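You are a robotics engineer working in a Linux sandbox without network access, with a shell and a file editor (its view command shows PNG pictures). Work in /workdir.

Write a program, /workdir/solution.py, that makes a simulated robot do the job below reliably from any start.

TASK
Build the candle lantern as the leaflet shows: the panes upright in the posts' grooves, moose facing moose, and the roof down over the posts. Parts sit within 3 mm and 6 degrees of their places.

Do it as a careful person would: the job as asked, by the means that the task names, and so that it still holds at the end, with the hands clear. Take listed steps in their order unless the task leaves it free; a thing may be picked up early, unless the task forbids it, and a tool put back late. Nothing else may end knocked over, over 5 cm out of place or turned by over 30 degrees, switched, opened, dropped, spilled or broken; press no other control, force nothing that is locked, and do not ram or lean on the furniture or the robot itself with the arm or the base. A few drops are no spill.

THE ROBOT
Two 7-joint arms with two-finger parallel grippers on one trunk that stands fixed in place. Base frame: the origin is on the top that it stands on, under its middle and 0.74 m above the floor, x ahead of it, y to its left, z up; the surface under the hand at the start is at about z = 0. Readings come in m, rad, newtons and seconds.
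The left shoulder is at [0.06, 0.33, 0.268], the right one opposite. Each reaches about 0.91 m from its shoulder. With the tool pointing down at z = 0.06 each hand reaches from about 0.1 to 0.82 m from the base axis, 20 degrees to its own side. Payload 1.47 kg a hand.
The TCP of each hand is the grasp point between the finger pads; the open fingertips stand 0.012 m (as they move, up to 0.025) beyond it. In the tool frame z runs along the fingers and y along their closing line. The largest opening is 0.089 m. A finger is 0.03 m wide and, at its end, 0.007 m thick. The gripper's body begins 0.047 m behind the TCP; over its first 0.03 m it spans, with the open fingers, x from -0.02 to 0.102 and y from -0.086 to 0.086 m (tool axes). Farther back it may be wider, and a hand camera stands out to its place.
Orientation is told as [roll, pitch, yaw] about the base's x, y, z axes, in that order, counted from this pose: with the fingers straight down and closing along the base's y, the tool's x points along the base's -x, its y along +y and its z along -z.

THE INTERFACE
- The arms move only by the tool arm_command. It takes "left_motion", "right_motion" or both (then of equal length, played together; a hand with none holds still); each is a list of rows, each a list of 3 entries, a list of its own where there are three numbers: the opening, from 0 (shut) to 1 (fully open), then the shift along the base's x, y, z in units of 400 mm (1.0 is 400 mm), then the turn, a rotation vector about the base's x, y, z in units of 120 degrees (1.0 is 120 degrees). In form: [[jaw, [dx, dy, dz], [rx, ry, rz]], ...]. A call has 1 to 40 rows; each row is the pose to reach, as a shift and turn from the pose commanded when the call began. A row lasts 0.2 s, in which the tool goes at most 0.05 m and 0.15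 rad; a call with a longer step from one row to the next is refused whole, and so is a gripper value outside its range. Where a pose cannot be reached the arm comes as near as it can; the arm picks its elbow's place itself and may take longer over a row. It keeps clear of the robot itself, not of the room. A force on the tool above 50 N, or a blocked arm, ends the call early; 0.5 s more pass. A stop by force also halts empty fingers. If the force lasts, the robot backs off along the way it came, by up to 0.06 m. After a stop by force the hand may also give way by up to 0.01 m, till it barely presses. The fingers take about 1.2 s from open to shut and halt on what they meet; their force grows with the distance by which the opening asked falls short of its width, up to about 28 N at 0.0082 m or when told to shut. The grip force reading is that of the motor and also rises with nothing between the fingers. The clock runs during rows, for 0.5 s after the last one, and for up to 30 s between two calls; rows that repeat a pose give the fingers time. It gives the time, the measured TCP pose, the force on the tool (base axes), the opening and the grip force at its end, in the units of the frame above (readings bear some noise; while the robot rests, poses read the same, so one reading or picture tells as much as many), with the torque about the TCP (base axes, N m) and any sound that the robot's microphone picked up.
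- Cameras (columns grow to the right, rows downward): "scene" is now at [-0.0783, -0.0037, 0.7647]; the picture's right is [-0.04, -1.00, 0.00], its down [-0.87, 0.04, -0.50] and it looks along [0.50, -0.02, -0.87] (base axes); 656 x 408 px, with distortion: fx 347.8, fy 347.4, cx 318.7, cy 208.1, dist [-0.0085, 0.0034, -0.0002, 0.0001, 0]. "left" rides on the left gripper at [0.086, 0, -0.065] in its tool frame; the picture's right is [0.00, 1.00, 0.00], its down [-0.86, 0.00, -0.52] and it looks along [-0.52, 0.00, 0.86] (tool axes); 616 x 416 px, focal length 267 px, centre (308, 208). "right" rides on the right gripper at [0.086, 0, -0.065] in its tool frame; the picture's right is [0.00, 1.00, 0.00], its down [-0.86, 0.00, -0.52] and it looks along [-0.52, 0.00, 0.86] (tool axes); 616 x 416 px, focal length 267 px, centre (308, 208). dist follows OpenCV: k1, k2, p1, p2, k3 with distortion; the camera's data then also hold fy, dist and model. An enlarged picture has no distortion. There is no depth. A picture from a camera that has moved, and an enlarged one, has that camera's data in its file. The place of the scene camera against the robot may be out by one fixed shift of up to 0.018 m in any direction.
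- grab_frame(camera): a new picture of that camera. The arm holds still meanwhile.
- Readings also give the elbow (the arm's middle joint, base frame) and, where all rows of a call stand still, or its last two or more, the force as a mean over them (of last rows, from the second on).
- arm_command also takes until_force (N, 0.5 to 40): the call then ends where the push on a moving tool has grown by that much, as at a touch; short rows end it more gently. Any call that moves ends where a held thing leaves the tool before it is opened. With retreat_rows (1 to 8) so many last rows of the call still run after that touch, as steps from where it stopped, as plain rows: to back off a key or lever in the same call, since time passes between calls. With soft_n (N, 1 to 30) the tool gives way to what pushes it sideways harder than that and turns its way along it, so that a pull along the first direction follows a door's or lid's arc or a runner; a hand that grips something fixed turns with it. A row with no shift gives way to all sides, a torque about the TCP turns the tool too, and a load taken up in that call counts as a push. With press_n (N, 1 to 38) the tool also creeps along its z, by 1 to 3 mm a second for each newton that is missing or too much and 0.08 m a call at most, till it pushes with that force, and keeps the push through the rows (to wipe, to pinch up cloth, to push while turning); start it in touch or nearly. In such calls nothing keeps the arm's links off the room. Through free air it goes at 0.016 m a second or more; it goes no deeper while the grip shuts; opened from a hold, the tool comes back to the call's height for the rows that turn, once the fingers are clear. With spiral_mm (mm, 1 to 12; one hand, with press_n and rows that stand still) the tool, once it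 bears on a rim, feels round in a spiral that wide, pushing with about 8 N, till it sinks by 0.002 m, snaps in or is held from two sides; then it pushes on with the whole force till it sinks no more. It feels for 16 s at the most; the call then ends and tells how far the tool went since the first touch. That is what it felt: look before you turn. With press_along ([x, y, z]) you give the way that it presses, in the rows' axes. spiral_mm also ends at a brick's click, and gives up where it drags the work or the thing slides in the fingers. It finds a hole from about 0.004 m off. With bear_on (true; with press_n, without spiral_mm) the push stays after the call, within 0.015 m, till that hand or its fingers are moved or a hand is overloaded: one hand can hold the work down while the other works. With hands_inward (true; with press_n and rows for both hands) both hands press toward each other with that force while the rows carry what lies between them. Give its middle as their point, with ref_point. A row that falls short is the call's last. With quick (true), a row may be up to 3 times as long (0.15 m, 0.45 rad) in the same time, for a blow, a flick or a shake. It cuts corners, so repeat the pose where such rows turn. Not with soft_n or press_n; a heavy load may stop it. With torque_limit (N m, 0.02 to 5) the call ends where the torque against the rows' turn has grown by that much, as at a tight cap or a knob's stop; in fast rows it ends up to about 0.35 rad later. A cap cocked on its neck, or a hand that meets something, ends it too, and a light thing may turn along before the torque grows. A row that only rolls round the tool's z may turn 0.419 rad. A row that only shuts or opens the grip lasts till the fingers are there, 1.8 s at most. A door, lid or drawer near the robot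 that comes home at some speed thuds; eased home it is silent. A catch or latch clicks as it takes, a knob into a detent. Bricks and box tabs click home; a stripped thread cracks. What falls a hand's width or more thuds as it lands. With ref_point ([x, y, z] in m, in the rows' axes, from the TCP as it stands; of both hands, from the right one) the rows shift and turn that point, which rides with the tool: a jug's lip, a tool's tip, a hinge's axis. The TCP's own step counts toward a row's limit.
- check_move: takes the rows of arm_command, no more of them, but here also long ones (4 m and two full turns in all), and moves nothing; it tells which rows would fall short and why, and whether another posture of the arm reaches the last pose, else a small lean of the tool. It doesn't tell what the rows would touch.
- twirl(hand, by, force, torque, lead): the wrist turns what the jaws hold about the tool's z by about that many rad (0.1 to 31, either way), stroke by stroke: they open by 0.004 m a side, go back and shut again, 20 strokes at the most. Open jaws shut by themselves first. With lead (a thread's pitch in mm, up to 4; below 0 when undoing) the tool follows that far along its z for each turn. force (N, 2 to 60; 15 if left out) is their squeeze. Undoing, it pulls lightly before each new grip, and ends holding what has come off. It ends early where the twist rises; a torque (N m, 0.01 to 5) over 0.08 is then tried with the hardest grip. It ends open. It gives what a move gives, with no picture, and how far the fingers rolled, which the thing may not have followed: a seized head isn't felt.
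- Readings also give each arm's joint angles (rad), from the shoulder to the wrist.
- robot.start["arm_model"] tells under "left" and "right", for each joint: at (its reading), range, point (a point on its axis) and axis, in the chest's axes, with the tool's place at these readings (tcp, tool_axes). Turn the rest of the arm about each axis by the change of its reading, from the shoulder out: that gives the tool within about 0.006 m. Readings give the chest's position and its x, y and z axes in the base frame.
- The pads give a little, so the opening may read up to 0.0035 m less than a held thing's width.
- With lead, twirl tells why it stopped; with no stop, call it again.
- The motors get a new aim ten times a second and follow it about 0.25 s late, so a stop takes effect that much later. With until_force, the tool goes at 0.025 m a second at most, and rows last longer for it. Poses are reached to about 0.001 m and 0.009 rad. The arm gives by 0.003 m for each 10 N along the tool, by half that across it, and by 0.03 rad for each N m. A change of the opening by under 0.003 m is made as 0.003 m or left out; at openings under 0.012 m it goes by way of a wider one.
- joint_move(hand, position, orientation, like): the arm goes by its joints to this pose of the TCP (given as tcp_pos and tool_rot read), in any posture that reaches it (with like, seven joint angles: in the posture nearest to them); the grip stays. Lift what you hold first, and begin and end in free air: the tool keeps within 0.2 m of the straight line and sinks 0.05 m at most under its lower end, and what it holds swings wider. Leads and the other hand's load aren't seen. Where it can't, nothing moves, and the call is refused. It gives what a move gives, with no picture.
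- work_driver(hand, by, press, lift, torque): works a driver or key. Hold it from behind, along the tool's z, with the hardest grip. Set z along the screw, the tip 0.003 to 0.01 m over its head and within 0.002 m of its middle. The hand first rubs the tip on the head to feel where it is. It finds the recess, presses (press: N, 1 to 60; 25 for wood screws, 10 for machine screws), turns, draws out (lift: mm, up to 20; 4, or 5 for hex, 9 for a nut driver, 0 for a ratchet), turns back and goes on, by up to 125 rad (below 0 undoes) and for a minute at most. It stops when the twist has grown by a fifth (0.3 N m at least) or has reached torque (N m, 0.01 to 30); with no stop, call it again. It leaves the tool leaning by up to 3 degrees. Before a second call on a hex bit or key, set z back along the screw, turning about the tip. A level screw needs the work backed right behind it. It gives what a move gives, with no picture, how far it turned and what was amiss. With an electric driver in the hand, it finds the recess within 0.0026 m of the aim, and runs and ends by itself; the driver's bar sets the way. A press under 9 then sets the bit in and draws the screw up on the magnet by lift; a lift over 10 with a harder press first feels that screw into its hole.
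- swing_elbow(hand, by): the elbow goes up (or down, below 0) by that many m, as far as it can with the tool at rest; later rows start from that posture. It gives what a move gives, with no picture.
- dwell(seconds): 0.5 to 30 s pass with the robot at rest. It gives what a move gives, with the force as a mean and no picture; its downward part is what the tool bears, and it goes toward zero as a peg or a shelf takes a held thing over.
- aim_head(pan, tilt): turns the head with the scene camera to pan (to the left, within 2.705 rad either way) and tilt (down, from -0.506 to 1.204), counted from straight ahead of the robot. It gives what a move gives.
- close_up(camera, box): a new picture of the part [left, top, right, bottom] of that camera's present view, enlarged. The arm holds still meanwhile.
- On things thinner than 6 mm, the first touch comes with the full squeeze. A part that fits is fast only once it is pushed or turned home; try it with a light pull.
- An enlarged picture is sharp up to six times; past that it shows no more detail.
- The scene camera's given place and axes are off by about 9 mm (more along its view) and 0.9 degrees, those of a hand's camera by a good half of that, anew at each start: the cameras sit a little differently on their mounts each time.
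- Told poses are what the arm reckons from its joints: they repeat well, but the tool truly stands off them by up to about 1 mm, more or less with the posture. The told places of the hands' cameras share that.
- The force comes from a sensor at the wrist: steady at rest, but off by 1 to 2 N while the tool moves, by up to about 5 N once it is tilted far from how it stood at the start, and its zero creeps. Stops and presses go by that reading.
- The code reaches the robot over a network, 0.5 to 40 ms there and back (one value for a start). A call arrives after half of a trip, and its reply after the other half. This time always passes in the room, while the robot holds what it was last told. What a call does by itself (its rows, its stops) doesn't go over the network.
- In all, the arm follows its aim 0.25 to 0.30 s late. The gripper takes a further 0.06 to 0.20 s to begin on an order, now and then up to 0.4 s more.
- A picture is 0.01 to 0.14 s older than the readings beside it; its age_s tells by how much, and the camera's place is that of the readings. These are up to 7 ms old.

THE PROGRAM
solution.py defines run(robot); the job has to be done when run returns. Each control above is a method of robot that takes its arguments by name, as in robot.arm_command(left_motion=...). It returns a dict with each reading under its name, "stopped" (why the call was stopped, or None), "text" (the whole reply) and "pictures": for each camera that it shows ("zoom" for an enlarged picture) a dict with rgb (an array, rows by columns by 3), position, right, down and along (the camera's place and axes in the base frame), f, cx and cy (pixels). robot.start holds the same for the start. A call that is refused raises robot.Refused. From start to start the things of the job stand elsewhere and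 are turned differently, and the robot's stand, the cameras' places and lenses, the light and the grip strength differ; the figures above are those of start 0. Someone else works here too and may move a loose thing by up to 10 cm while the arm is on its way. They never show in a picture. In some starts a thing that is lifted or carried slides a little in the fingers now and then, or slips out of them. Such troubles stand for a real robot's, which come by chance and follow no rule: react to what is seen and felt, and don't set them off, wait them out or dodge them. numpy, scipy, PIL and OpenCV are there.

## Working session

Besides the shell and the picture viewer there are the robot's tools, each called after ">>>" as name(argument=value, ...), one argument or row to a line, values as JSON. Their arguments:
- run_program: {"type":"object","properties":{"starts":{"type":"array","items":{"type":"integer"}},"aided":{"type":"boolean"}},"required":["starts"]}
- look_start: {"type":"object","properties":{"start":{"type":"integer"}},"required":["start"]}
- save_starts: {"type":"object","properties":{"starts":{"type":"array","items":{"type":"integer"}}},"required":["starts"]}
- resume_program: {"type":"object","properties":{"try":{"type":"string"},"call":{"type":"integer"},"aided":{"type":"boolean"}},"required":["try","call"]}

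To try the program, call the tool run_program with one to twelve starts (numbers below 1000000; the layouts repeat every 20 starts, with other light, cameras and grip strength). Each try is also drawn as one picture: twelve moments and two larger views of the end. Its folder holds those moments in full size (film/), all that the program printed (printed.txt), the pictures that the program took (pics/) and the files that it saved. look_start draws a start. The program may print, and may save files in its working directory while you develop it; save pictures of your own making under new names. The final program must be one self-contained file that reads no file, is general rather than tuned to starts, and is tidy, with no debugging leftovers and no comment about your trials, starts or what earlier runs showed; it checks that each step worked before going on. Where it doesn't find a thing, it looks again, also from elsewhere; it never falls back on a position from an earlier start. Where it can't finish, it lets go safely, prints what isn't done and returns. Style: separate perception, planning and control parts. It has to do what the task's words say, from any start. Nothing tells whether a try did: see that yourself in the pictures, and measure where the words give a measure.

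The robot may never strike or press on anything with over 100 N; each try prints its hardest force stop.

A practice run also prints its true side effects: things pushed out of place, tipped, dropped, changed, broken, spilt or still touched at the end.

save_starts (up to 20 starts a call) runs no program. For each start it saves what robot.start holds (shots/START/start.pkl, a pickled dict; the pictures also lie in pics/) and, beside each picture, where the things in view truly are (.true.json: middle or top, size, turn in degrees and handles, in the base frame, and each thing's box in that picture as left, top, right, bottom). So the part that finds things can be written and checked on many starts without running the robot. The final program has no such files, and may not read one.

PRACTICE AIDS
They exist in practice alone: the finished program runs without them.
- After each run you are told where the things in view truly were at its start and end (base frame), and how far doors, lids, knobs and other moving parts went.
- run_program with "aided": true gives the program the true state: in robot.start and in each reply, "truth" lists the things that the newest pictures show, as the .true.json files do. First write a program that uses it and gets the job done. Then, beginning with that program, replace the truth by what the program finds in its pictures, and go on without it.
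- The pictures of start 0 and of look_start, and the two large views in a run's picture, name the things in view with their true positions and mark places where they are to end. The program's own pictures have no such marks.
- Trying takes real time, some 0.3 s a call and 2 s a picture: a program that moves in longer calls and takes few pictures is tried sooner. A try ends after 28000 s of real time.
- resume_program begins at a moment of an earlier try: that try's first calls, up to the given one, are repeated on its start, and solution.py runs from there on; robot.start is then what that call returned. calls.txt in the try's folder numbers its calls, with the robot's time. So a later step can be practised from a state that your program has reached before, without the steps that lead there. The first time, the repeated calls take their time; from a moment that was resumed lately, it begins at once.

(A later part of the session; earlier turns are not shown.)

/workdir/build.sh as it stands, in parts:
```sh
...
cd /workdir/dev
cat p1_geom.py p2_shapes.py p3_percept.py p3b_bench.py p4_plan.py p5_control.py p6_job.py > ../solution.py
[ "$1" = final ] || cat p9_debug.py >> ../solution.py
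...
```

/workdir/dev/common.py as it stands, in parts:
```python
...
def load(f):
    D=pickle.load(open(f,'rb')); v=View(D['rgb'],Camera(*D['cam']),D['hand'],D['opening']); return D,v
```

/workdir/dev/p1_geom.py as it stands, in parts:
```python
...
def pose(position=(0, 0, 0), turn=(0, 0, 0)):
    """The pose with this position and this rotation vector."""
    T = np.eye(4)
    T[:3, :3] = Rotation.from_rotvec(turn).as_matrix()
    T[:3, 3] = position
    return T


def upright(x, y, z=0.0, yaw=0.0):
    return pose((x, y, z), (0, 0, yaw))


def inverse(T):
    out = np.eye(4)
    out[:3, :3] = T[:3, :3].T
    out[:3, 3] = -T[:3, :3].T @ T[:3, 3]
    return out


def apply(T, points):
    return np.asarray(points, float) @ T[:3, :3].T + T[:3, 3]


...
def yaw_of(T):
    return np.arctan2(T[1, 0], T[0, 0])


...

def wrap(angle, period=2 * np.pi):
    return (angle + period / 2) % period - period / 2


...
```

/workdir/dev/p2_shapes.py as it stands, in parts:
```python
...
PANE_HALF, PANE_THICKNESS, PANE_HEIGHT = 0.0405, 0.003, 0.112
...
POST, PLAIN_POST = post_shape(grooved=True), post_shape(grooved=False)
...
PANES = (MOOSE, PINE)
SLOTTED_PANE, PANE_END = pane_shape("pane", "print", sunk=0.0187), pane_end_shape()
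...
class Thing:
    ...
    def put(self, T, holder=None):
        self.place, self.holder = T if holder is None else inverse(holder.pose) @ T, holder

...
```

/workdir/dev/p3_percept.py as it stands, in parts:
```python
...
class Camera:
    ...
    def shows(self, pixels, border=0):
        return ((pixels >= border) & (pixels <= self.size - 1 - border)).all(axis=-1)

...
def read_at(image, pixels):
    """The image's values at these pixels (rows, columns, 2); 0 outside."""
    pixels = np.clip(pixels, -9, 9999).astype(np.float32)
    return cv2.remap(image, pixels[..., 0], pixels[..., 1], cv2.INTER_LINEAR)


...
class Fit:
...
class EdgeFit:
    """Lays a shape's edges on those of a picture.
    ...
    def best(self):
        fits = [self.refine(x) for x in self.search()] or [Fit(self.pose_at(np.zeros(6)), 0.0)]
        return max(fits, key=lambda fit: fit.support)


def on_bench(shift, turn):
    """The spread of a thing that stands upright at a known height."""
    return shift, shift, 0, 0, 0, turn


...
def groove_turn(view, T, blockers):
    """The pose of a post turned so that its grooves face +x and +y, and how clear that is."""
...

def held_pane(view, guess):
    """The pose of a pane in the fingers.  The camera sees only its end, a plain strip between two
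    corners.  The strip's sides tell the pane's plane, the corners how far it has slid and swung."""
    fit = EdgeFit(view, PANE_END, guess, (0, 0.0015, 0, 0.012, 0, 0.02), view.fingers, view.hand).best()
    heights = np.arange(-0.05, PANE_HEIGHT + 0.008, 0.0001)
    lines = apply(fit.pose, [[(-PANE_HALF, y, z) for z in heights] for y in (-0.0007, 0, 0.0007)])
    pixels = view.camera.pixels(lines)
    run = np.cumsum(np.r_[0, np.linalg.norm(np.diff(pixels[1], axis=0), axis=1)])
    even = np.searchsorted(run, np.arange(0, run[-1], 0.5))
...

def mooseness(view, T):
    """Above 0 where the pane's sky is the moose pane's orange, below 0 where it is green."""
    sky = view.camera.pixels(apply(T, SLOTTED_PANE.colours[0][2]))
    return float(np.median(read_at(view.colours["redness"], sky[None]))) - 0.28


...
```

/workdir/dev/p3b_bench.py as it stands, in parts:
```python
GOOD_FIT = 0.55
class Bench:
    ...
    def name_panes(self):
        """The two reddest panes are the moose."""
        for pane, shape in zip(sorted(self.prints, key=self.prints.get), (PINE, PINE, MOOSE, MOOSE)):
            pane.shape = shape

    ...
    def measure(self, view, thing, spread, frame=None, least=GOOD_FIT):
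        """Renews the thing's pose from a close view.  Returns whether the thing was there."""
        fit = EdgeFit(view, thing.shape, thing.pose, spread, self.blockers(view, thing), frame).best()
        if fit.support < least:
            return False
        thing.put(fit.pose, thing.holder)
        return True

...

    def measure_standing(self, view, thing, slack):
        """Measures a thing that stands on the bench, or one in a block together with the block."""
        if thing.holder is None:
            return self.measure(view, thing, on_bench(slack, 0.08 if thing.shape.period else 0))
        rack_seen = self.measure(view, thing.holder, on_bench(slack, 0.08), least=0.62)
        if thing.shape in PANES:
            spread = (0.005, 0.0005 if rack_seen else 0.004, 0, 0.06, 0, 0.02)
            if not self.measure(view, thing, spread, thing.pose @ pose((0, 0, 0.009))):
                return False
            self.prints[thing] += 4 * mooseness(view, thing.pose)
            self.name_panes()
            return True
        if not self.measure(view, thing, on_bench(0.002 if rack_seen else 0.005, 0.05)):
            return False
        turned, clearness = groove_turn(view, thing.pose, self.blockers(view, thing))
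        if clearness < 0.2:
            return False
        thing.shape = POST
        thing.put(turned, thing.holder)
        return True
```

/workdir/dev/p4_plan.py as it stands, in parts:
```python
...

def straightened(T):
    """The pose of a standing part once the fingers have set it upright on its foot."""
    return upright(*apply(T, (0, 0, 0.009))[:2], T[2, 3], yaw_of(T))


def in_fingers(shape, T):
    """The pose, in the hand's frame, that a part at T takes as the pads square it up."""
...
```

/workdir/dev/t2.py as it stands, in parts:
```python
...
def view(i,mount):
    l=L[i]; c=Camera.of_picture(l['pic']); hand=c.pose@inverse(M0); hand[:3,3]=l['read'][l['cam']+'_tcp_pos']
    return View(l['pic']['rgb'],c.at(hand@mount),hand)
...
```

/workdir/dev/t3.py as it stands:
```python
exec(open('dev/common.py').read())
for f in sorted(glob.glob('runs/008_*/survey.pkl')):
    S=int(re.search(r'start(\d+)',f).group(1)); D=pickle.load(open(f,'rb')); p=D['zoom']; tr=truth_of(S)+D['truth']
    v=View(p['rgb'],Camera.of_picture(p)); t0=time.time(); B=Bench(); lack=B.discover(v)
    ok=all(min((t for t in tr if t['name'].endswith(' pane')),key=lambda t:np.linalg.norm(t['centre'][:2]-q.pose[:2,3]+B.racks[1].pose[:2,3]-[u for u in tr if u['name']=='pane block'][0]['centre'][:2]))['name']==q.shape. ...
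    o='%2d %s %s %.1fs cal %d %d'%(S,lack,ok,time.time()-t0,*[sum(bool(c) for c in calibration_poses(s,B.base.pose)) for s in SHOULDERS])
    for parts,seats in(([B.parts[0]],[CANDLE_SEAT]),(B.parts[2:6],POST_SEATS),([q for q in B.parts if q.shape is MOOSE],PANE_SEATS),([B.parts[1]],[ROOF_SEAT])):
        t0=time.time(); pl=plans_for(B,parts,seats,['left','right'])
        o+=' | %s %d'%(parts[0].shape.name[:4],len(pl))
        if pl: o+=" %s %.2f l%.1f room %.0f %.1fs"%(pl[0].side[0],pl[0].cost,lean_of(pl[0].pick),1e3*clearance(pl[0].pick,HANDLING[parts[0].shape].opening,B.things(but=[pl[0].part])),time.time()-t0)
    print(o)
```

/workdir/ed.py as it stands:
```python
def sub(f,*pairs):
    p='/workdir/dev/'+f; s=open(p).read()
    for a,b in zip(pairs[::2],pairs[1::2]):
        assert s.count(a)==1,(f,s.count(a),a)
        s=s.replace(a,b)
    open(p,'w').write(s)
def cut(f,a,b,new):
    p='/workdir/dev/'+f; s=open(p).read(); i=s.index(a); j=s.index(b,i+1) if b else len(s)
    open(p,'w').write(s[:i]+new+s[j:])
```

View /workdir/start0/pics/000_scene.png

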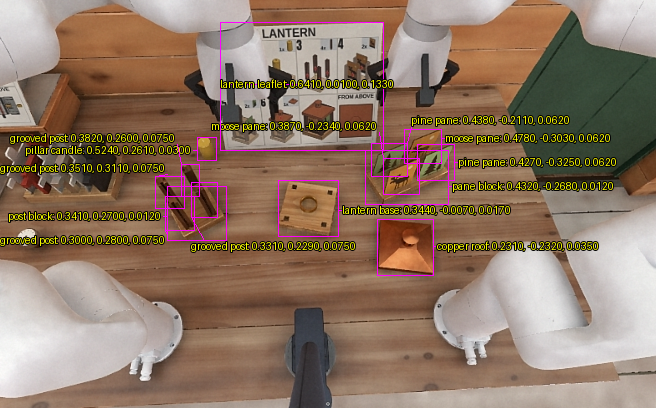

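```bash
cd /workdir; W=230 ./ctx 014_start22 'INSERT' 22 22; echo; ./lg 01[34] 'fit v[0-9]+ p(ane|ost) block' 400 | awk '{for(i=1;i<=NF;i++) if($i=="d"){print $1,$5,$6,$7,$(i+1),$(i+2)}}' | awk '!s[$1 $2]++' | head -40
```

```text
c40 errors [0.3 0.18 0.31 0.26 0.42]
c40 fit v8 base s0.76 n320 [174. 182.1 0.3] y51.8 r[-2. 4.] d [0.1 -0.3 0.3] [4. 0. -1.]
c40 fit v9 base s0.87 n424 [173.7 181.9 0.4] y51.9 r[-1. 3.] d [0.1 -0. 0.5] [2. -2. -1.]
c40 fit v10 base s0.86 n410 [174.3 181.8 0.3] y51.9 r[-1. -2.] d [-0.1 0.3 0.4] [2. 1. 1.]
c40 fit v11 base s0.94 n370 [173.9 181.7 -0.1] y51.8 r[-2. 2.] d [0.2 0.1 -0.1] [-2. -1. -2.]
c40 fit v12 base s0.81 n432 [173.5 182.3 0.3] y51.9 r[6. 0.] d [-0.4 -0.1 0.3] [5. 2. 2.]
c40 errors [0.3 0.18 0.31 0.26 0.42]
c40 mount [0.36 -1.07 1.91] [3.68 -3.33 9.48] [173.9 182. 0. ] y51.8 
c40 FIT_ONE 
c40 CHOOSE 
c41 plan 3.27 left [431. 106.5 52. ] y90.0  [173.9 182. 74. ] y96.8 
c41 INSPECT left candle 
c43 l 23 [431. 76.3 195.1] [0.0, -0.002, 1.569] F [0.2, -0.1, -0.4] w 0.058 
c44 fit v13 candle s0.87 n220 [432.8 108.2 0. ] y0.0  d [1.9 1.7 0. ] [0. 0. 0.]
c44 CHOOSE 
c45 plan 3.27 left [432.8 108.2 52. ] y90.0  [173.9 182. 74. ] y81.8 
c45 PICK left candle 
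c47 l 6 [433.3 108.4 107.2] [0.0, -0.002, 1.569] F [0.1, 0.0, -0.3] w 0.058 
c48 l 12 g6 [432.9 108.7 52.2] [0.0, -0.002, 1.569] F [-0.1, 0.2, -0.1] w 0.058 
c49 fit v14 candle s0.83 n230 [432.6 108.7 0. ] y0.0  d [-0.2 0.5 0. ] [0. 0. 0.]
c50 l 2 [432.8 108.7 52.4] [0.0, -0.002, 1.569] F [0.0, 0.3, 0.1] w 0.036 
c51 l 5 [433.2 108.6 77.6] [0.0, -0.002, 1.569] F [0.1, 0.0, -0.9] w 0.036 
c51 INSERT left 
c53 l 19 [173.8 182.2 114.6] [0.001, 0.0, 1.428] F [0.1, 0.1, -0.8] w 0.036 
c53 MEASURE_LOAD left
c54 TRUE in hand pillar candle [-0.31 0.74 -22.6 ] tilt 0 yaw 163
c54 fit v15 candle s0.91 n164 [173.7 181.4 62.6] y-8.1 r[-3. 6.] d [-0.6 -0.3 0.4] [3. -0. -0.]
c54 fit v15 candle s0.91 n164 [173.7 181.3 62.6] y-8.1 r[-3. 5.] d [-0.7 -0.3 0.4] [3. -0. -0.]
c54 grip [-0.7 -0.1 -52. ] y-89.9 r[3. 2.]
c55 TRUE in hand pillar candle [-1.26 0.57 -22.6 ] tilt 0 yaw 163
c55 fit v16 lantern s0.85 n346 [173.6 181.8 0. ] y51.9  d [-0.3 0.1 0. ] [0. 0. 1.]
c56 l 5 g4 [173.8 182.6 89.8] [0.003, 0.0, 1.428] F [0.1, 0.0, -0.8] w 0.036 
c57 l 6 g6 [174. 182.5 90.1] [0.001, 0.002, 1.428] F [0.0, 0.0, -0.7] w 0.036 SHORT
c57 TEXT left hand out of reach, approached as far as the arm can: row 3 (row 3: the arm would meet the robot's body; short by 0.004 m and 0.0 rad)
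c58 l 11 g6 [174. 182.5 90.1] [0.001, 0.002, 1.428] F [0.1, 0.0, -0.7] w 0.036 SHORT
c58 TEXT left hand out of reach, approached as far as the arm can: row 1 (row 1: the arm would meet the robot's body; short by 0.004 m and 0.0 rad)
c59 l 4 [173.5 182.3 114.2] [0.001, 0.0, 1.428] F [0.2, 0.1, -1.1] w 0.036 
c59 inserted False [-0.3 -0.1 62.2] y-59.9 r[2. 3.]
c59 INSERT left 
c61 l 11 [173.1 182.8 114.1] [-0.002, -0.002, 1.426] F [-0.1, 0.3, -0.7] w 0.036 
c61 MEASURE_LOAD left
c62 TRUE in hand pillar candle [-0.85 0.03 -23.1 ] tilt 0 yaw 163
c62 fit v17 candle s0.92 n164 [173.2 182.1 62.1] y-8.2 r[-1. 1.] d [-0.6 -0.2 0.4] [2. 0. -0.]
c62 fit v17 candle s0.92 n164 [173.2 182.1 62.1] y-8.2 r[-1. 1.] d [-0.6 -0.2 0.4] [2. 0. -0.]
c62 grip [-0.7 -0.1 -52. ] y-89.9 r[2. 2.]

S3 v7 pane block [5.9 3.7
S3 v18 post block [0.3 -0.1
S3 v23 post block [0.4 0.
S3 v28 post block [-0.1 0.6
S3 v33 post block [-0.8 -1.
S3 v38 pane block [-0.1 -1.8
S3 v43 pane block [-0.4 -10.5
S3 v48 pane block [-0.5 1.3
S3 v53 pane block [0.5 -1.4
S4 v0 post block [5.5 1.4
S4 v7 post block [6.3 -2.4
S4 v18 post block [0.8 -0.8
S4 v23 post block [0.2 0.3
S4 v28 post block [0.1 -0.1
S4 v33 post block [-0.4 0.4
S4 v38 pane block [-0.4 -4.4
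S4 v43 pane block [-0.2 1.4
S4 v48 pane block [0.2 -1.
S4 v53 pane block [0.6 -0.1
S7 v0 post block [1.1 -2.9
S7 v7 post block [0.1 -3.6
S7 v15 post block [5.4 -2.2
S7 v21 post block [0.6 0.6
S7 v26 post block [-0.2 -0.1
S7 v31 post block [0.3 0.2
S7 v36 post block [0.1 0.2
S7 v41 pane block [-0.8 -3.
S7 v46 pane block [-0.9 -2.8
S7 v51 pane block [-0.2 1.3
S7 v56 pane block [-0.3 1.
S8 v0 post block [6.8 1.9
S8 v7 post block [6. 1.
S8 v18 post block [-0.8 -1.1
S8 v23 post block [0.1 0.2
S8 v28 post block [0.3 0.9
S8 v33 post block [-1. -0.8
S8 v38 pane block [-0.8 -3.1
S8 v43 pane block [1.2 -1.4
S8 v48 pane block [-1.1 1.7
S8 v53 pane block [1.4 -1.
```

```bash
cd /workdir; W=200 ./ctx 014_start21 'INSERT' 0 24 7; python3 dev/t3.py
```

```text
c194 INSERT right 
c196 r 15 [359.2 80.3 265.7] [-0.005, -0.005, -3.122] F [0.4, -0.1, 0.4] w 0.0027 
c196 MEASURE_LOAD right
c197 TRUE in hand moose pane [0.94 -0.48 -48.71] tilt 0 yaw 180
c197 fit v45 pane end s1.00 n60 [359.1 80.9 166.1] y-178.9 r[6. 1.] d [0. 0. -0.] [-1. 0. -1.]
c197 grip [-0.2 -0.1 -105.4] y-0.0 r[-1. -0.]
c198 TRUE in hand moose pane [1.92 -1.47 -49.72] tilt 0 yaw 180
c198 fit v46 lantern s0.83 n758 [360.3 33.9 0. ] y0.9  d [1.3 -0.2 0. ] [0. 0. -2.]
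c198 fit v46 post s0.95 n103 [405.6 80.6 8. ] y-179.2 r[1. -0.] d [-0. -0. -0.] [-1. 0. -1.]
c198 fit v46 post s0.74 n68 [313.6 79.1 8. ] y-89.2 r[-8. 4.] d [0. -0. -0.] [-4. -8. -1.]
c199 r 4 g4 [368.6 80.9 248.5] [0.004, -0.11, -3.124] F [-0.1, -0.7, -0.1] w 0.0027 
c200 r 6 g4 [369.1 80.2 241.3] [0.004, -0.108, -3.126] F [0.3, -0.1, 0.0] w 0.0027 
c201 r 3 g4 [372.5 80.4 240.8] [0.004, -0.108, -3.126] F [0.1, -0.1, -0.1] w 0.0027 
c202 r 9 g4 [361.4 80.5 237.8] [0.0, 0.0, -3.124] F [0.5, -0.1, 0.0] w 0.0027 
c203 r 5 g4 [359. 80.1 230. ] [0.002, 0.0, -3.124] F [0.1, -0.2, -0.1] w 0.0027 
c204 r 28 g6 [359.9 79.7 126.1] [0.002, -0.006, -3.124] F [-0.3, -0.9, 4.6] w 0.0027 
c204 inserted True [-0.2 45.6 20.7] y-179.9 r[-1. 6.]
c204 LET_GO right 
c205 r 2 [359.7 79.6 126.2] [0.002, -0.002, -3.123] F [0.1, -0.2, 0.1] w 0.0241 
c206 r 4 [359.2 79.3 164.5] [-0.002, 0.0, -3.124] F [-0.1, -0.4, -0.1] w 0.0241 
c206 INSPECT right moose pane 
c208 r 7 [383.9 155.4 194.5] [0.002, -0.003, -2.599] F [-0.1, -0.3, -0.1] w 0.0241 
c209 fit v47 lantern s0.67 n718 [359.4 33.8 0. ] y0.6  d [-0.9 -0.1 0. ] [0. 0. -5.]
c209 fit v47 moose pane s0.76 n17 [358.9 80.4 22. ] y-179.1 r[-6. 1.] d [0. -0.6 0. ] [6. -1. 6.]
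c209 FIT_ONE 
 0 [] True 0.8s cal 5 5 | cand 540 l 1.47 l0.0 room 24 0.3s | post 1504 l 3.44 l0.0 room 9 0.7s | moos 112 r 0.64 l0.0 room 24 0.1s | roof 88 r 1.41 l0.0 room 42 0.1s
 1 [] True 0.8s cal 5 5 | cand 771 l 1.43 l0.0 room 23 0.4s | post 1276 l 3.42 l0.0 room 9 0.7s | moos 112 r 0.63 l0.0 room 24 0.1s | roof 68 l 0.91 l0.0 room 54 0.1s
 2 [] True 0.7s cal 5 5 | cand 909 l 3.03 l0.0 room 29 0.4s | post 1219 l 3.46 l0.0 room 9 0.6s | moos 140 l 0.63 l0.0 room 21 0.1s | roof 44 l 3.07 l0.0 room 25 0.1s
20 [] True 0.8s cal 5 5 | cand 462 l 1.66 l0.0 room 21 0.4s | post 1536 l 3.44 l0.0 room 9 0.7s | moos 112 r 0.64 l0.0 room 24 0.1s | roof 88 r 2.29 l0.0 room 37 0.1s
21 [] True 0.8s cal 5 5 | cand 728 l 1.46 l0.0 room 22 0.4s | post 1245 l 3.42 l0.0 room 9 0.6s | moos 112 r 0.63 l0.0 room 24 0.2s | roof 80 l 0.71 l0.0 room 54 0.1s
 3 [] True 0.9s cal 5 5 | cand 143 l 10.24 l0.0 room 7 0.2s | post 1349 l 3.47 l0.0 room 9 0.7s | moos 148 l 0.31 l0.0 room 21 0.2s | roof 64 r 3.96 l0.0 room 25 0.1s
 4 [] True 0.9s cal 5 5 | cand 1785 l 1.25 l0.0 room 25 0.5s | post 1044 l 3.42 l0.0 room 9 0.7s | moos 152 r 0.66 l0.0 room 24 0.4s | roof 64 l 2.71 l0.0 room 46 0.1s
 5 [] True 1.1s cal 5 5 | cand 1312 l 4.99 l0.0 room 38 0.4s | post 1392 l 3.45 l0.0 room 9 0.7s | moos 138 r 0.67 l0.0 room 24 0.2s | roof 88 l 0.08 l0.0 room 72 0.1s
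 6 [] True 0.9s cal 5 5 | cand 2728 l 1.60 l0.0 room 65 0.5s | post 826 l 3.48 l0.0 room 9 0.5s | moos 130 r 0.70 l0.0 room 24 0.1s | roof 60 l 2.54 l0.0 room 77 0.0s
 7 [] True 0.9s cal 5 5 | cand 752 l 1.89 l0.0 room 20 0.4s | post 934 l 3.41 l0.0 room 9 0.6s | moos 109 l 0.65 l0.0 room 21 0.1s | roof 38 l 2.81 l0.0 room 37 0.1s
 8 [] True 0.8s cal 5 5 | cand 2024 l 1.29 l0.0 room 25 0.5s | post 1062 l 3.39 l0.0 room 9 0.6s | moos 134 l 0.51 l0.0 room 21 0.2s | roof 51 l 0.29 l0.0 room 25 0.1s
 9 [] True 0.8s cal 5 5 | cand 785 r 3.82 l0.0 room 13 0.4s | post 1088 l 3.47 l0.0 room 9 0.6s | moos 114 l 0.62 l0.0 room 21 0.1s | roof 54 l 1.24 l0.0 room 47 0.1s
```

```bash
cd /workdir; sed -n 52,60p runs/014_start22/calls.txt | cut -c1-200; cat > solution.py <<'E'
def run(robot):
    j=0.058/0.0888*0
    def chk(tag):
        out=[]
        for dz in (0.005,0.01,0.02,0.03,0.045,0.06):
            rows=[[0,[0,0,-dz*k/8/0.4],[0,0,0]] for k in range(1,9)]
            t=robot.check_move(left_motion=rows)['text']; out.append('X' if 'fall short' in t else '.')
        print(tag,''.join(out),t[:420].replace('\n',' '))
    print(robot.start['left_tcp_pos'],robot.start['left_elbow'],robot.start['left_joint angles'])
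    chk('start')
    for by in (0.03,0.05,-0.05,-0.05,-0.05):
        try:
            r=robot.swing_elbow(hand='left',by=by); print(by,r['left_tcp_pos'],r['left_elbow'],r['left_joint angles'],r['text'][:100].replace('\n',' ')); chk('')
        except robot.Refused as e: print(by,'refused',e)
E
```

```text
52 65.8 s check_move
53 70.1 s arm_command
54 70.1 s close_up
55 70.4 s close_up
56 72.1 s arm_command
57 73.2 s arm_command
58 74.0 s arm_command
59 75.3 s arm_command
60 75.4 s check_move
```

>>> resume_program(
  try="014_start22",
  call=55,
  aided=true,
)

```text
start 22: the program ran to its end; ended at 76 s after 41 calls; force stops 0; side effects: cl candle is still touched; picture: runs/015_start22/film.png
truly, at the start (base frame, m): lantern base middle [0.173, 0.182, 0.017], turned 53.0 degrees; pillar candle middle [0.432, 0.108, 0.03], turned -107.0 degrees; grooved post middle [0.371, 0.268, 0.075], turned -75.0 degrees; grooved post middle [0.429, 0.283, 0.075], turned 15.0 degrees; grooved post middle [0.386, 0.21, 0.075], turned 15.0 degrees; grooved post middle [0.444, 0.225, 0.075], turned -165.0 degrees; moose pane middle [0.326, -0.146, 0.062], turned -80.0 degrees; pine pane middle [0.344, -0.245, 0.062], turned -80.0 degrees; moose pane middle [0.398, -0.235, 0.062], turned -80.0 degrees; pine pane middle [0.381, -0.137, 0.062], turned -80.0 degrees; copper roof middle [0.195, -0.164, 0.035], turned 145.0 degrees; post block middle [0.408, 0.247, 0.012], turned -75.0 degrees; pane block middle [0.362, -0.191, 0.012], turned -80.0 degrees; lantern leaflet middle [0.609, 0.003, 0.133], turned -89.0 degrees; end plate middle [0.451, 0.502, 0.071], turned -90.0 degrees; filter pad middle [0.451, 0.537, 0.071], turned -90.0 degrees
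truly, at the end (base frame, m): lantern base middle [0.173, 0.182, 0.017], turned 53.0 degrees; pillar candle middle [0.174, 0.181, 0.092], turned -115.0 degrees; grooved post middle [0.371, 0.268, 0.075], turned -75.0 degrees; grooved post middle [0.429, 0.283, 0.075], turned 15.0 degrees; grooved post middle [0.386, 0.21, 0.075], turned 15.0 degrees; grooved post middle [0.444, 0.225, 0.075], turned -165.0 degrees; moose pane middle [0.326, -0.146, 0.062], turned -80.0 degrees; pine pane middle [0.344, -0.245, 0.062], turned -80.0 degrees; moose pane middle [0.398, -0.235, 0.062], turned -80.0 degrees; pine pane middle [0.381, -0.137, 0.062], turned -80.0 degrees; copper roof middle [0.195, -0.164, 0.035], turned 145.0 degrees; post block middle [0.408, 0.247, 0.012], turned -75.0 degrees; end plate middle [0.451, 0.502, 0.071], turned -90.0 degrees; pane block middle [0.362, -0.191, 0.012], turned -80.0 degrees
[0.1737, 0.1818, 0.1142] [-0.1449, 0.4489, 0.448] [0.613, -1.082, 0.394, 3.108, 0.389, 1.114, -1.087]
start ...... every row is in reach
0.03 [0.174, 0.1818, 0.1144] [-0.0879, 0.5001, 0.4631] [0.869, -1.035, 0.058, 3.121, 0.059, 1.058, -0.843] t: 71.6 left_tcp_pos: [0.174, 0.1818, 0.1144] left_tool_rot: [0.002, 0.0, 1.427] left_force: [-0.2, 
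 ...... every row is in reach
0.05 [0.1741, 0.1817, 0.1146] [-0.0882, 0.5, 0.4621] [0.867, -1.037, 0.059, 3.121, 0.061, 1.058, -0.845] t: 72.5 left_tcp_pos: [0.1741, 0.1817, 0.1146] left_tool_rot: [0.002, 0.0, 1.427] left_force: [-0.2,
 ...... every row is in reach
-0.05 [0.174, 0.1816, 0.1144] [0.065, 0.591, 0.4121] [1.464, -1.201, -0.681, 3.081, -0.665, 1.248, -0.291] t: 73.9 left_tcp_pos: [0.174, 0.1816, 0.1144] left_tool_rot: [0.002, 0.002, 1.427] left_force: [0.0,
 ...... every row is in reach
-0.05 [0.174, 0.1816, 0.1145] [0.126, 0.605, 0.36] [1.663, -1.37, -0.867, 3.053, -0.853, 1.428, -0.12] t: 75.0 left_tcp_pos: [0.174, 0.1816, 0.1145] left_tool_rot: [0.002, 0.002, 1.427] left_force: [0.2,
 ...... every row is in reach
-0.05 [0.1739, 0.1816, 0.1146] [0.1621, 0.6052, 0.3178] [1.778, -1.503, -0.955, 3.033, -0.949, 1.566, -0.023] t: 76.0 left_tcp_pos: [0.1739, 0.1816, 0.1146] left_tool_rot: [0.002, 0.002, 1.427] left_force: [0.1
 ...... every row is in reach
```

```bash
cd /workdir; python3 - <<'E'
import pickle
s=pickle.load(open('shots/0/start.pkl','rb'))
for k,v in s['arm_model']['left'].items(): print(k,v)
E
cat > solution.py <<'E'
def run(robot):
    def go(dz,tag):
        rows=[[0,[0,0,dz*k/12/0.4],[0,0,0]] for k in range(1,13)]
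        c=robot.check_move(left_motion=rows)['text'][:150]
        r=robot.arm_command(left_motion=rows,until_force=6)
        print(tag,c,'|',r['left_tcp_pos'],r['left_elbow'],r['left_joint angles'],[l[:160] for l in r['text'].split('\n') if 'short' in l]); return r['left_tcp_pos'][2]
    z=go(-0.036,'start'); go(0.1142-z,'  up')
    for by in (0.03,-0.04,-0.05,-0.05):
        r=robot.swing_elbow(hand='left',by=by)
        z=go(-0.036,by); go(0.1142-z,'  up')
E
```

```text
at [0.76899, -0.29147, -0.12339, 2.09806, -0.0356, 1.33308, -2.48291]
range [[-3.05433, 3.05433], [-2.02458, 2.05949], [-3.05433, 3.05433], [-0.05236, 3.15905], [-3.05433, 3.05433], [-1.65806, 3.10669], [-3.05433, 3.05433]]
point [[0.06, 0.33, 0.0], [0.06, 0.33, 0.0], [-0.0005, 0.3886, 0.2807], [0.0399, 0.3585, 0.2956], [0.3191, 0.1456, 0.2903], [0.3191, 0.1456, 0.2903], [0.3791, 0.099, 0.1933]]
axis [[0.0, 0.0, -1.0], [0.6955, 0.7186, 0.0], [0.2065, -0.1998, -0.9578], [0.6055, 0.7951, -0.0354], [-0.7681, 0.5954, 0.2355], [0.6125, 0.7905, -0.0008], [0.0005, 0.0006, 1.0]]
slides [False, False, False, False, False, False, False]
tcp [0.379, 0.0989, 0.0435]
tool_axes [[-1.0, 0.0006, 0.0005], [0.0006, 1.0, -0.0006], [-0.0005, -0.0006, -1.0]]
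```

>>> resume_program(
  try="014_start22",
  call=55,
  aided=true,
)

```text
start 22: the program ran to its end; ended at 105 s after 24 calls; force stops 0; side effects: cl candle is still touched; picture: runs/016_start22/film.png
truly, at the start (base frame, m): lantern base middle [0.173, 0.182, 0.017], turned 53.0 degrees; pillar candle middle [0.432, 0.108, 0.03], turned -107.0 degrees; grooved post middle [0.371, 0.268, 0.075], turned -75.0 degrees; grooved post middle [0.429, 0.283, 0.075], turned 15.0 degrees; grooved post middle [0.386, 0.21, 0.075], turned 15.0 degrees; grooved post middle [0.444, 0.225, 0.075], turned -165.0 degrees; moose pane middle [0.326, -0.146, 0.062], turned -80.0 degrees; pine pane middle [0.344, -0.245, 0.062], turned -80.0 degrees; moose pane middle [0.398, -0.235, 0.062], turned -80.0 degrees; pine pane middle [0.381, -0.137, 0.062], turned -80.0 degrees; copper roof middle [0.195, -0.164, 0.035], turned 145.0 degrees; post block middle [0.408, 0.247, 0.012], turned -75.0 degrees; pane block middle [0.362, -0.191, 0.012], turned -80.0 degrees; lantern leaflet middle [0.609, 0.003, 0.133], turned -89.0 degrees; end plate middle [0.451, 0.502, 0.071], turned -90.0 degrees; filter pad middle [0.451, 0.537, 0.071], turned -90.0 degrees
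truly, at the end (base frame, m): lantern base middle [0.173, 0.182, 0.017], turned 53.0 degrees; pillar candle middle [0.174, 0.182, 0.092], turned -115.0 degrees; grooved post middle [0.371, 0.268, 0.075], turned -75.0 degrees; grooved post middle [0.429, 0.283, 0.075], turned 15.0 degrees; grooved post middle [0.386, 0.21, 0.075], turned 15.0 degrees; grooved post middle [0.444, 0.225, 0.075], turned -165.0 degrees; moose pane middle [0.326, -0.146, 0.062], turned -80.0 degrees; pine pane middle [0.344, -0.245, 0.062], turned -80.0 degrees; moose pane middle [0.398, -0.235, 0.062], turned -80.0 degrees; pine pane middle [0.381, -0.137, 0.062], turned -80.0 degrees; copper roof middle [0.195, -0.164, 0.035], turned 145.0 degrees; post block middle [0.408, 0.247, 0.012], turned -75.0 degrees; pane block middle [0.362, -0.191, 0.012], turned -80.0 degrees
start every row is in reach | [0.1743, 0.182, 0.0784] [0.152, 0.608, 0.323] [1.726, -1.457, -1.129, 3.093, -1.122, 1.478, -0.031] []
  up every row is in reach | [0.1739, 0.1823, 0.1141] [0.1608, 0.606, 0.3161] [1.777, -1.508, -0.958, 3.035, -0.953, 1.567, -0.024] []
0.03 every row is in reach | [0.174, 0.1822, 0.0782] [0.129, 0.6039, 0.361] [1.656, -1.335, -1.059, 3.105, -1.049, 1.353, -0.091] []
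  up every row is in reach | [0.1735, 0.1821, 0.1146] [0.138, 0.607, 0.345] [1.703, -1.417, -0.902, 3.047, -0.89, 1.475, -0.086] []
-0.04 every row is in reach | [0.1746, 0.1819, 0.078] [0.16, 0.607, 0.3088] [1.752, -1.501, -1.157, 3.087, -1.15, 1.524, -0.01] []
  up every row is in reach | [0.1743, 0.182, 0.1147] [0.172, 0.6029, 0.3031] [1.813, -1.552, -0.976, 3.028, -0.976, 1.614, 0.005] []
-0.05 every row is in reach | [0.1737, 0.1818, 0.078] [0.184, 0.6, 0.252] [1.836, -1.688, -1.223, 3.074, -1.23, 1.71, 0.058] []
  up every row is in reach | [0.1738, 0.1818, 0.1147] [0.2032, 0.59, 0.2549] [1.922, -1.707, -1.033, 3.011, -1.051, 1.772, 0.094] []
-0.05 every row is in reach | [0.1738, 0.1816, 0.0787] [0.1831, 0.601, 0.2571] [1.831, -1.672, -1.215, 3.074, -1.22, 1.695, 0.052] []
  up every row is in reach | [0.1738, 0.1823, 0.1144] [0.2, 0.593, 0.26] [1.909, -1.691, -1.03, 3.012, -1.045, 1.754, 0.084] []
```

```bash
cd /workdir; python3 - <<'E'
from ed import *
cut('p3_percept.py','def held_pane(view, guess):','def mooseness',
'''def felt_pane(guess, touches):
    """The pose of a pane whose foot touched at these two points, all in the hand's frame."""
    first, second = apply(inverse(guess), touches)
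    swing = np.arctan((first[2] - second[2]) / (second[0] - first[0]))
    pinch = pose(apply(inverse(guess), (0, 0, -0.015)))
    swung = guess @ pinch @ pose(turn=(0, swing if abs(swing) > 0.025 else 0, 0)) @ inverse(pinch)
    return swung @ pose((0, 0, apply(inverse(swung), touches)[:, 2].mean()))


def held_pane(view, guess):
    """The pose of a pane in the fingers, whose foot has been felt.  The camera sees only its end, a
    plain strip.  The strip's sides tell the pane's plane, its lower corner the pane's place in it."""
    fit = EdgeFit(view, PANE_END, guess, (0, 0.0015, 0, 0.012, 0, 0.02), view.fingers, view.hand).best()
    heights = np.arange(0.55 * PANE_HEIGHT, -0.05, -0.0001)
    lines = apply(fit.pose, [[(-PANE_HALF, y, z) for z in heights] for y in (-0.0007, 0, 0.0007)])
    pixels = view.camera.pixels(lines)
    run = np.cumsum(np.r_[0, np.linalg.norm(np.diff(pixels[1], axis=0), axis=1)])
    even = np.searchsorted(run, np.arange(0, run[-1], 0.5))
    even = even[view.camera.shows(pixels[1, even], border=1)]
    profile = np.log(read_at(cv2.GaussianBlur(view.rgb, (0, 0), 0.7), pixels[:, even]).mean(axis=0) + 12)
    change = 2 * np.linalg.norm(ndimage.gaussian_filter1d(profile, 2.5, axis=0, order=1), axis=1)
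    before = np.maximum.accumulate(np.r_[[0.006] * 12, change[:-12]])
    end = heights[even[np.argmax(np.minimum(change, 0.1) + 0.01 * change - 2 * before)]]
    eye = apply(inverse(fit.pose), view.camera.eye)
    shift = end * (eye[0] + PANE_HALF) / (end - eye[2])
    return Fit(fit.pose @ pose((shift, 0, 0)), fit.support if abs(shift) < 0.008 else 0.0)


def held_part(view, shape, guess):
    """The pose of a part in the fingers, where it may have slid."""
    if shape in PANES:
        return held_pane(view, guess)
    as_gripped, slid = (EdgeFit(view, shape, guess, spread, view.fingers, view.hand).best() for spread in
                        ((0.002, 0.0015, 0.002, 0.012, 0.012, 0.02), (0.006, 0.0015, 0.018, 0.012, 0.1, 0.02)))
    return slid if slid.support > as_gripped.support + 0.06 else as_gripped


''')
cut('p3b_bench.py','    def measure_standing',None,
'''    def measure_standing(self, view, thing):
        """Measures a part that stands on the bench or in its block.  Returns whether it was there."""
        if thing.holder is None:
            return self.measure(view, thing, on_bench(0.012, 0.08 if thing.shape.period else 0))
        blockers = self.blockers(view, thing)
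        if thing.shape in PANES:
            guess = straightened(thing.pose)
            fit = EdgeFit(view, SLOTTED_PANE, guess, (0.006, 0.006, 0, 0.045, 0, 0.02), blockers,
                          guess @ pose((0, 0, 0.009))).best()
            if fit.support < GOOD_FIT:
                return False
            thing.put(fit.pose, thing.holder)
            self.prints[thing] += 4 * mooseness(view, thing.pose)
            self.name_panes()
            return True
        fit = EdgeFit(view, PLAIN_POST, thing.pose, on_bench(0.007, 0.05), blockers).best()
        turned, clearness = groove_turn(view, fit.pose, blockers)
        if fit.support < GOOD_FIT or clearness < 0.2:
            return False
        thing.shape = POST
        thing.put(turned, thing.holder)
        return True
''')
sub('p4_plan.py','''def straightened(T):
    """The pose of a standing part once the fingers have set it upright on its foot."""
    return upright(*apply(T, (0, 0, 0.009))[:2], T[2, 3], yaw_of(T))


''','')
sub('p1_geom.py','def wrap(','''def straightened(T):
    """The pose of a part that leans in its block, once it is set upright there."""
    return upright(*apply(T, (0, 0, 0.009))[:2], T[2, 3], yaw_of(T))


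def wrap(''')
E
python3 - <<'E'
# check the corner shift formula
import numpy as np
eye=np.array([-0.086,0.165]); H=.0405
for s in (0.002,-0.003):
    c=np.array([-H+s,0]); t=(-H-eye[0])/(c[0]-eye[0]); end=eye[1]+t*(c[1]-eye[1])
    print(s,end, end*(eye[0]+H)/(end-eye[1]))
E
```

```text
0.002 0.0069473684210526465 0.002000000000000004
-0.003 -0.0116470588235294 -0.002999999999999996
```

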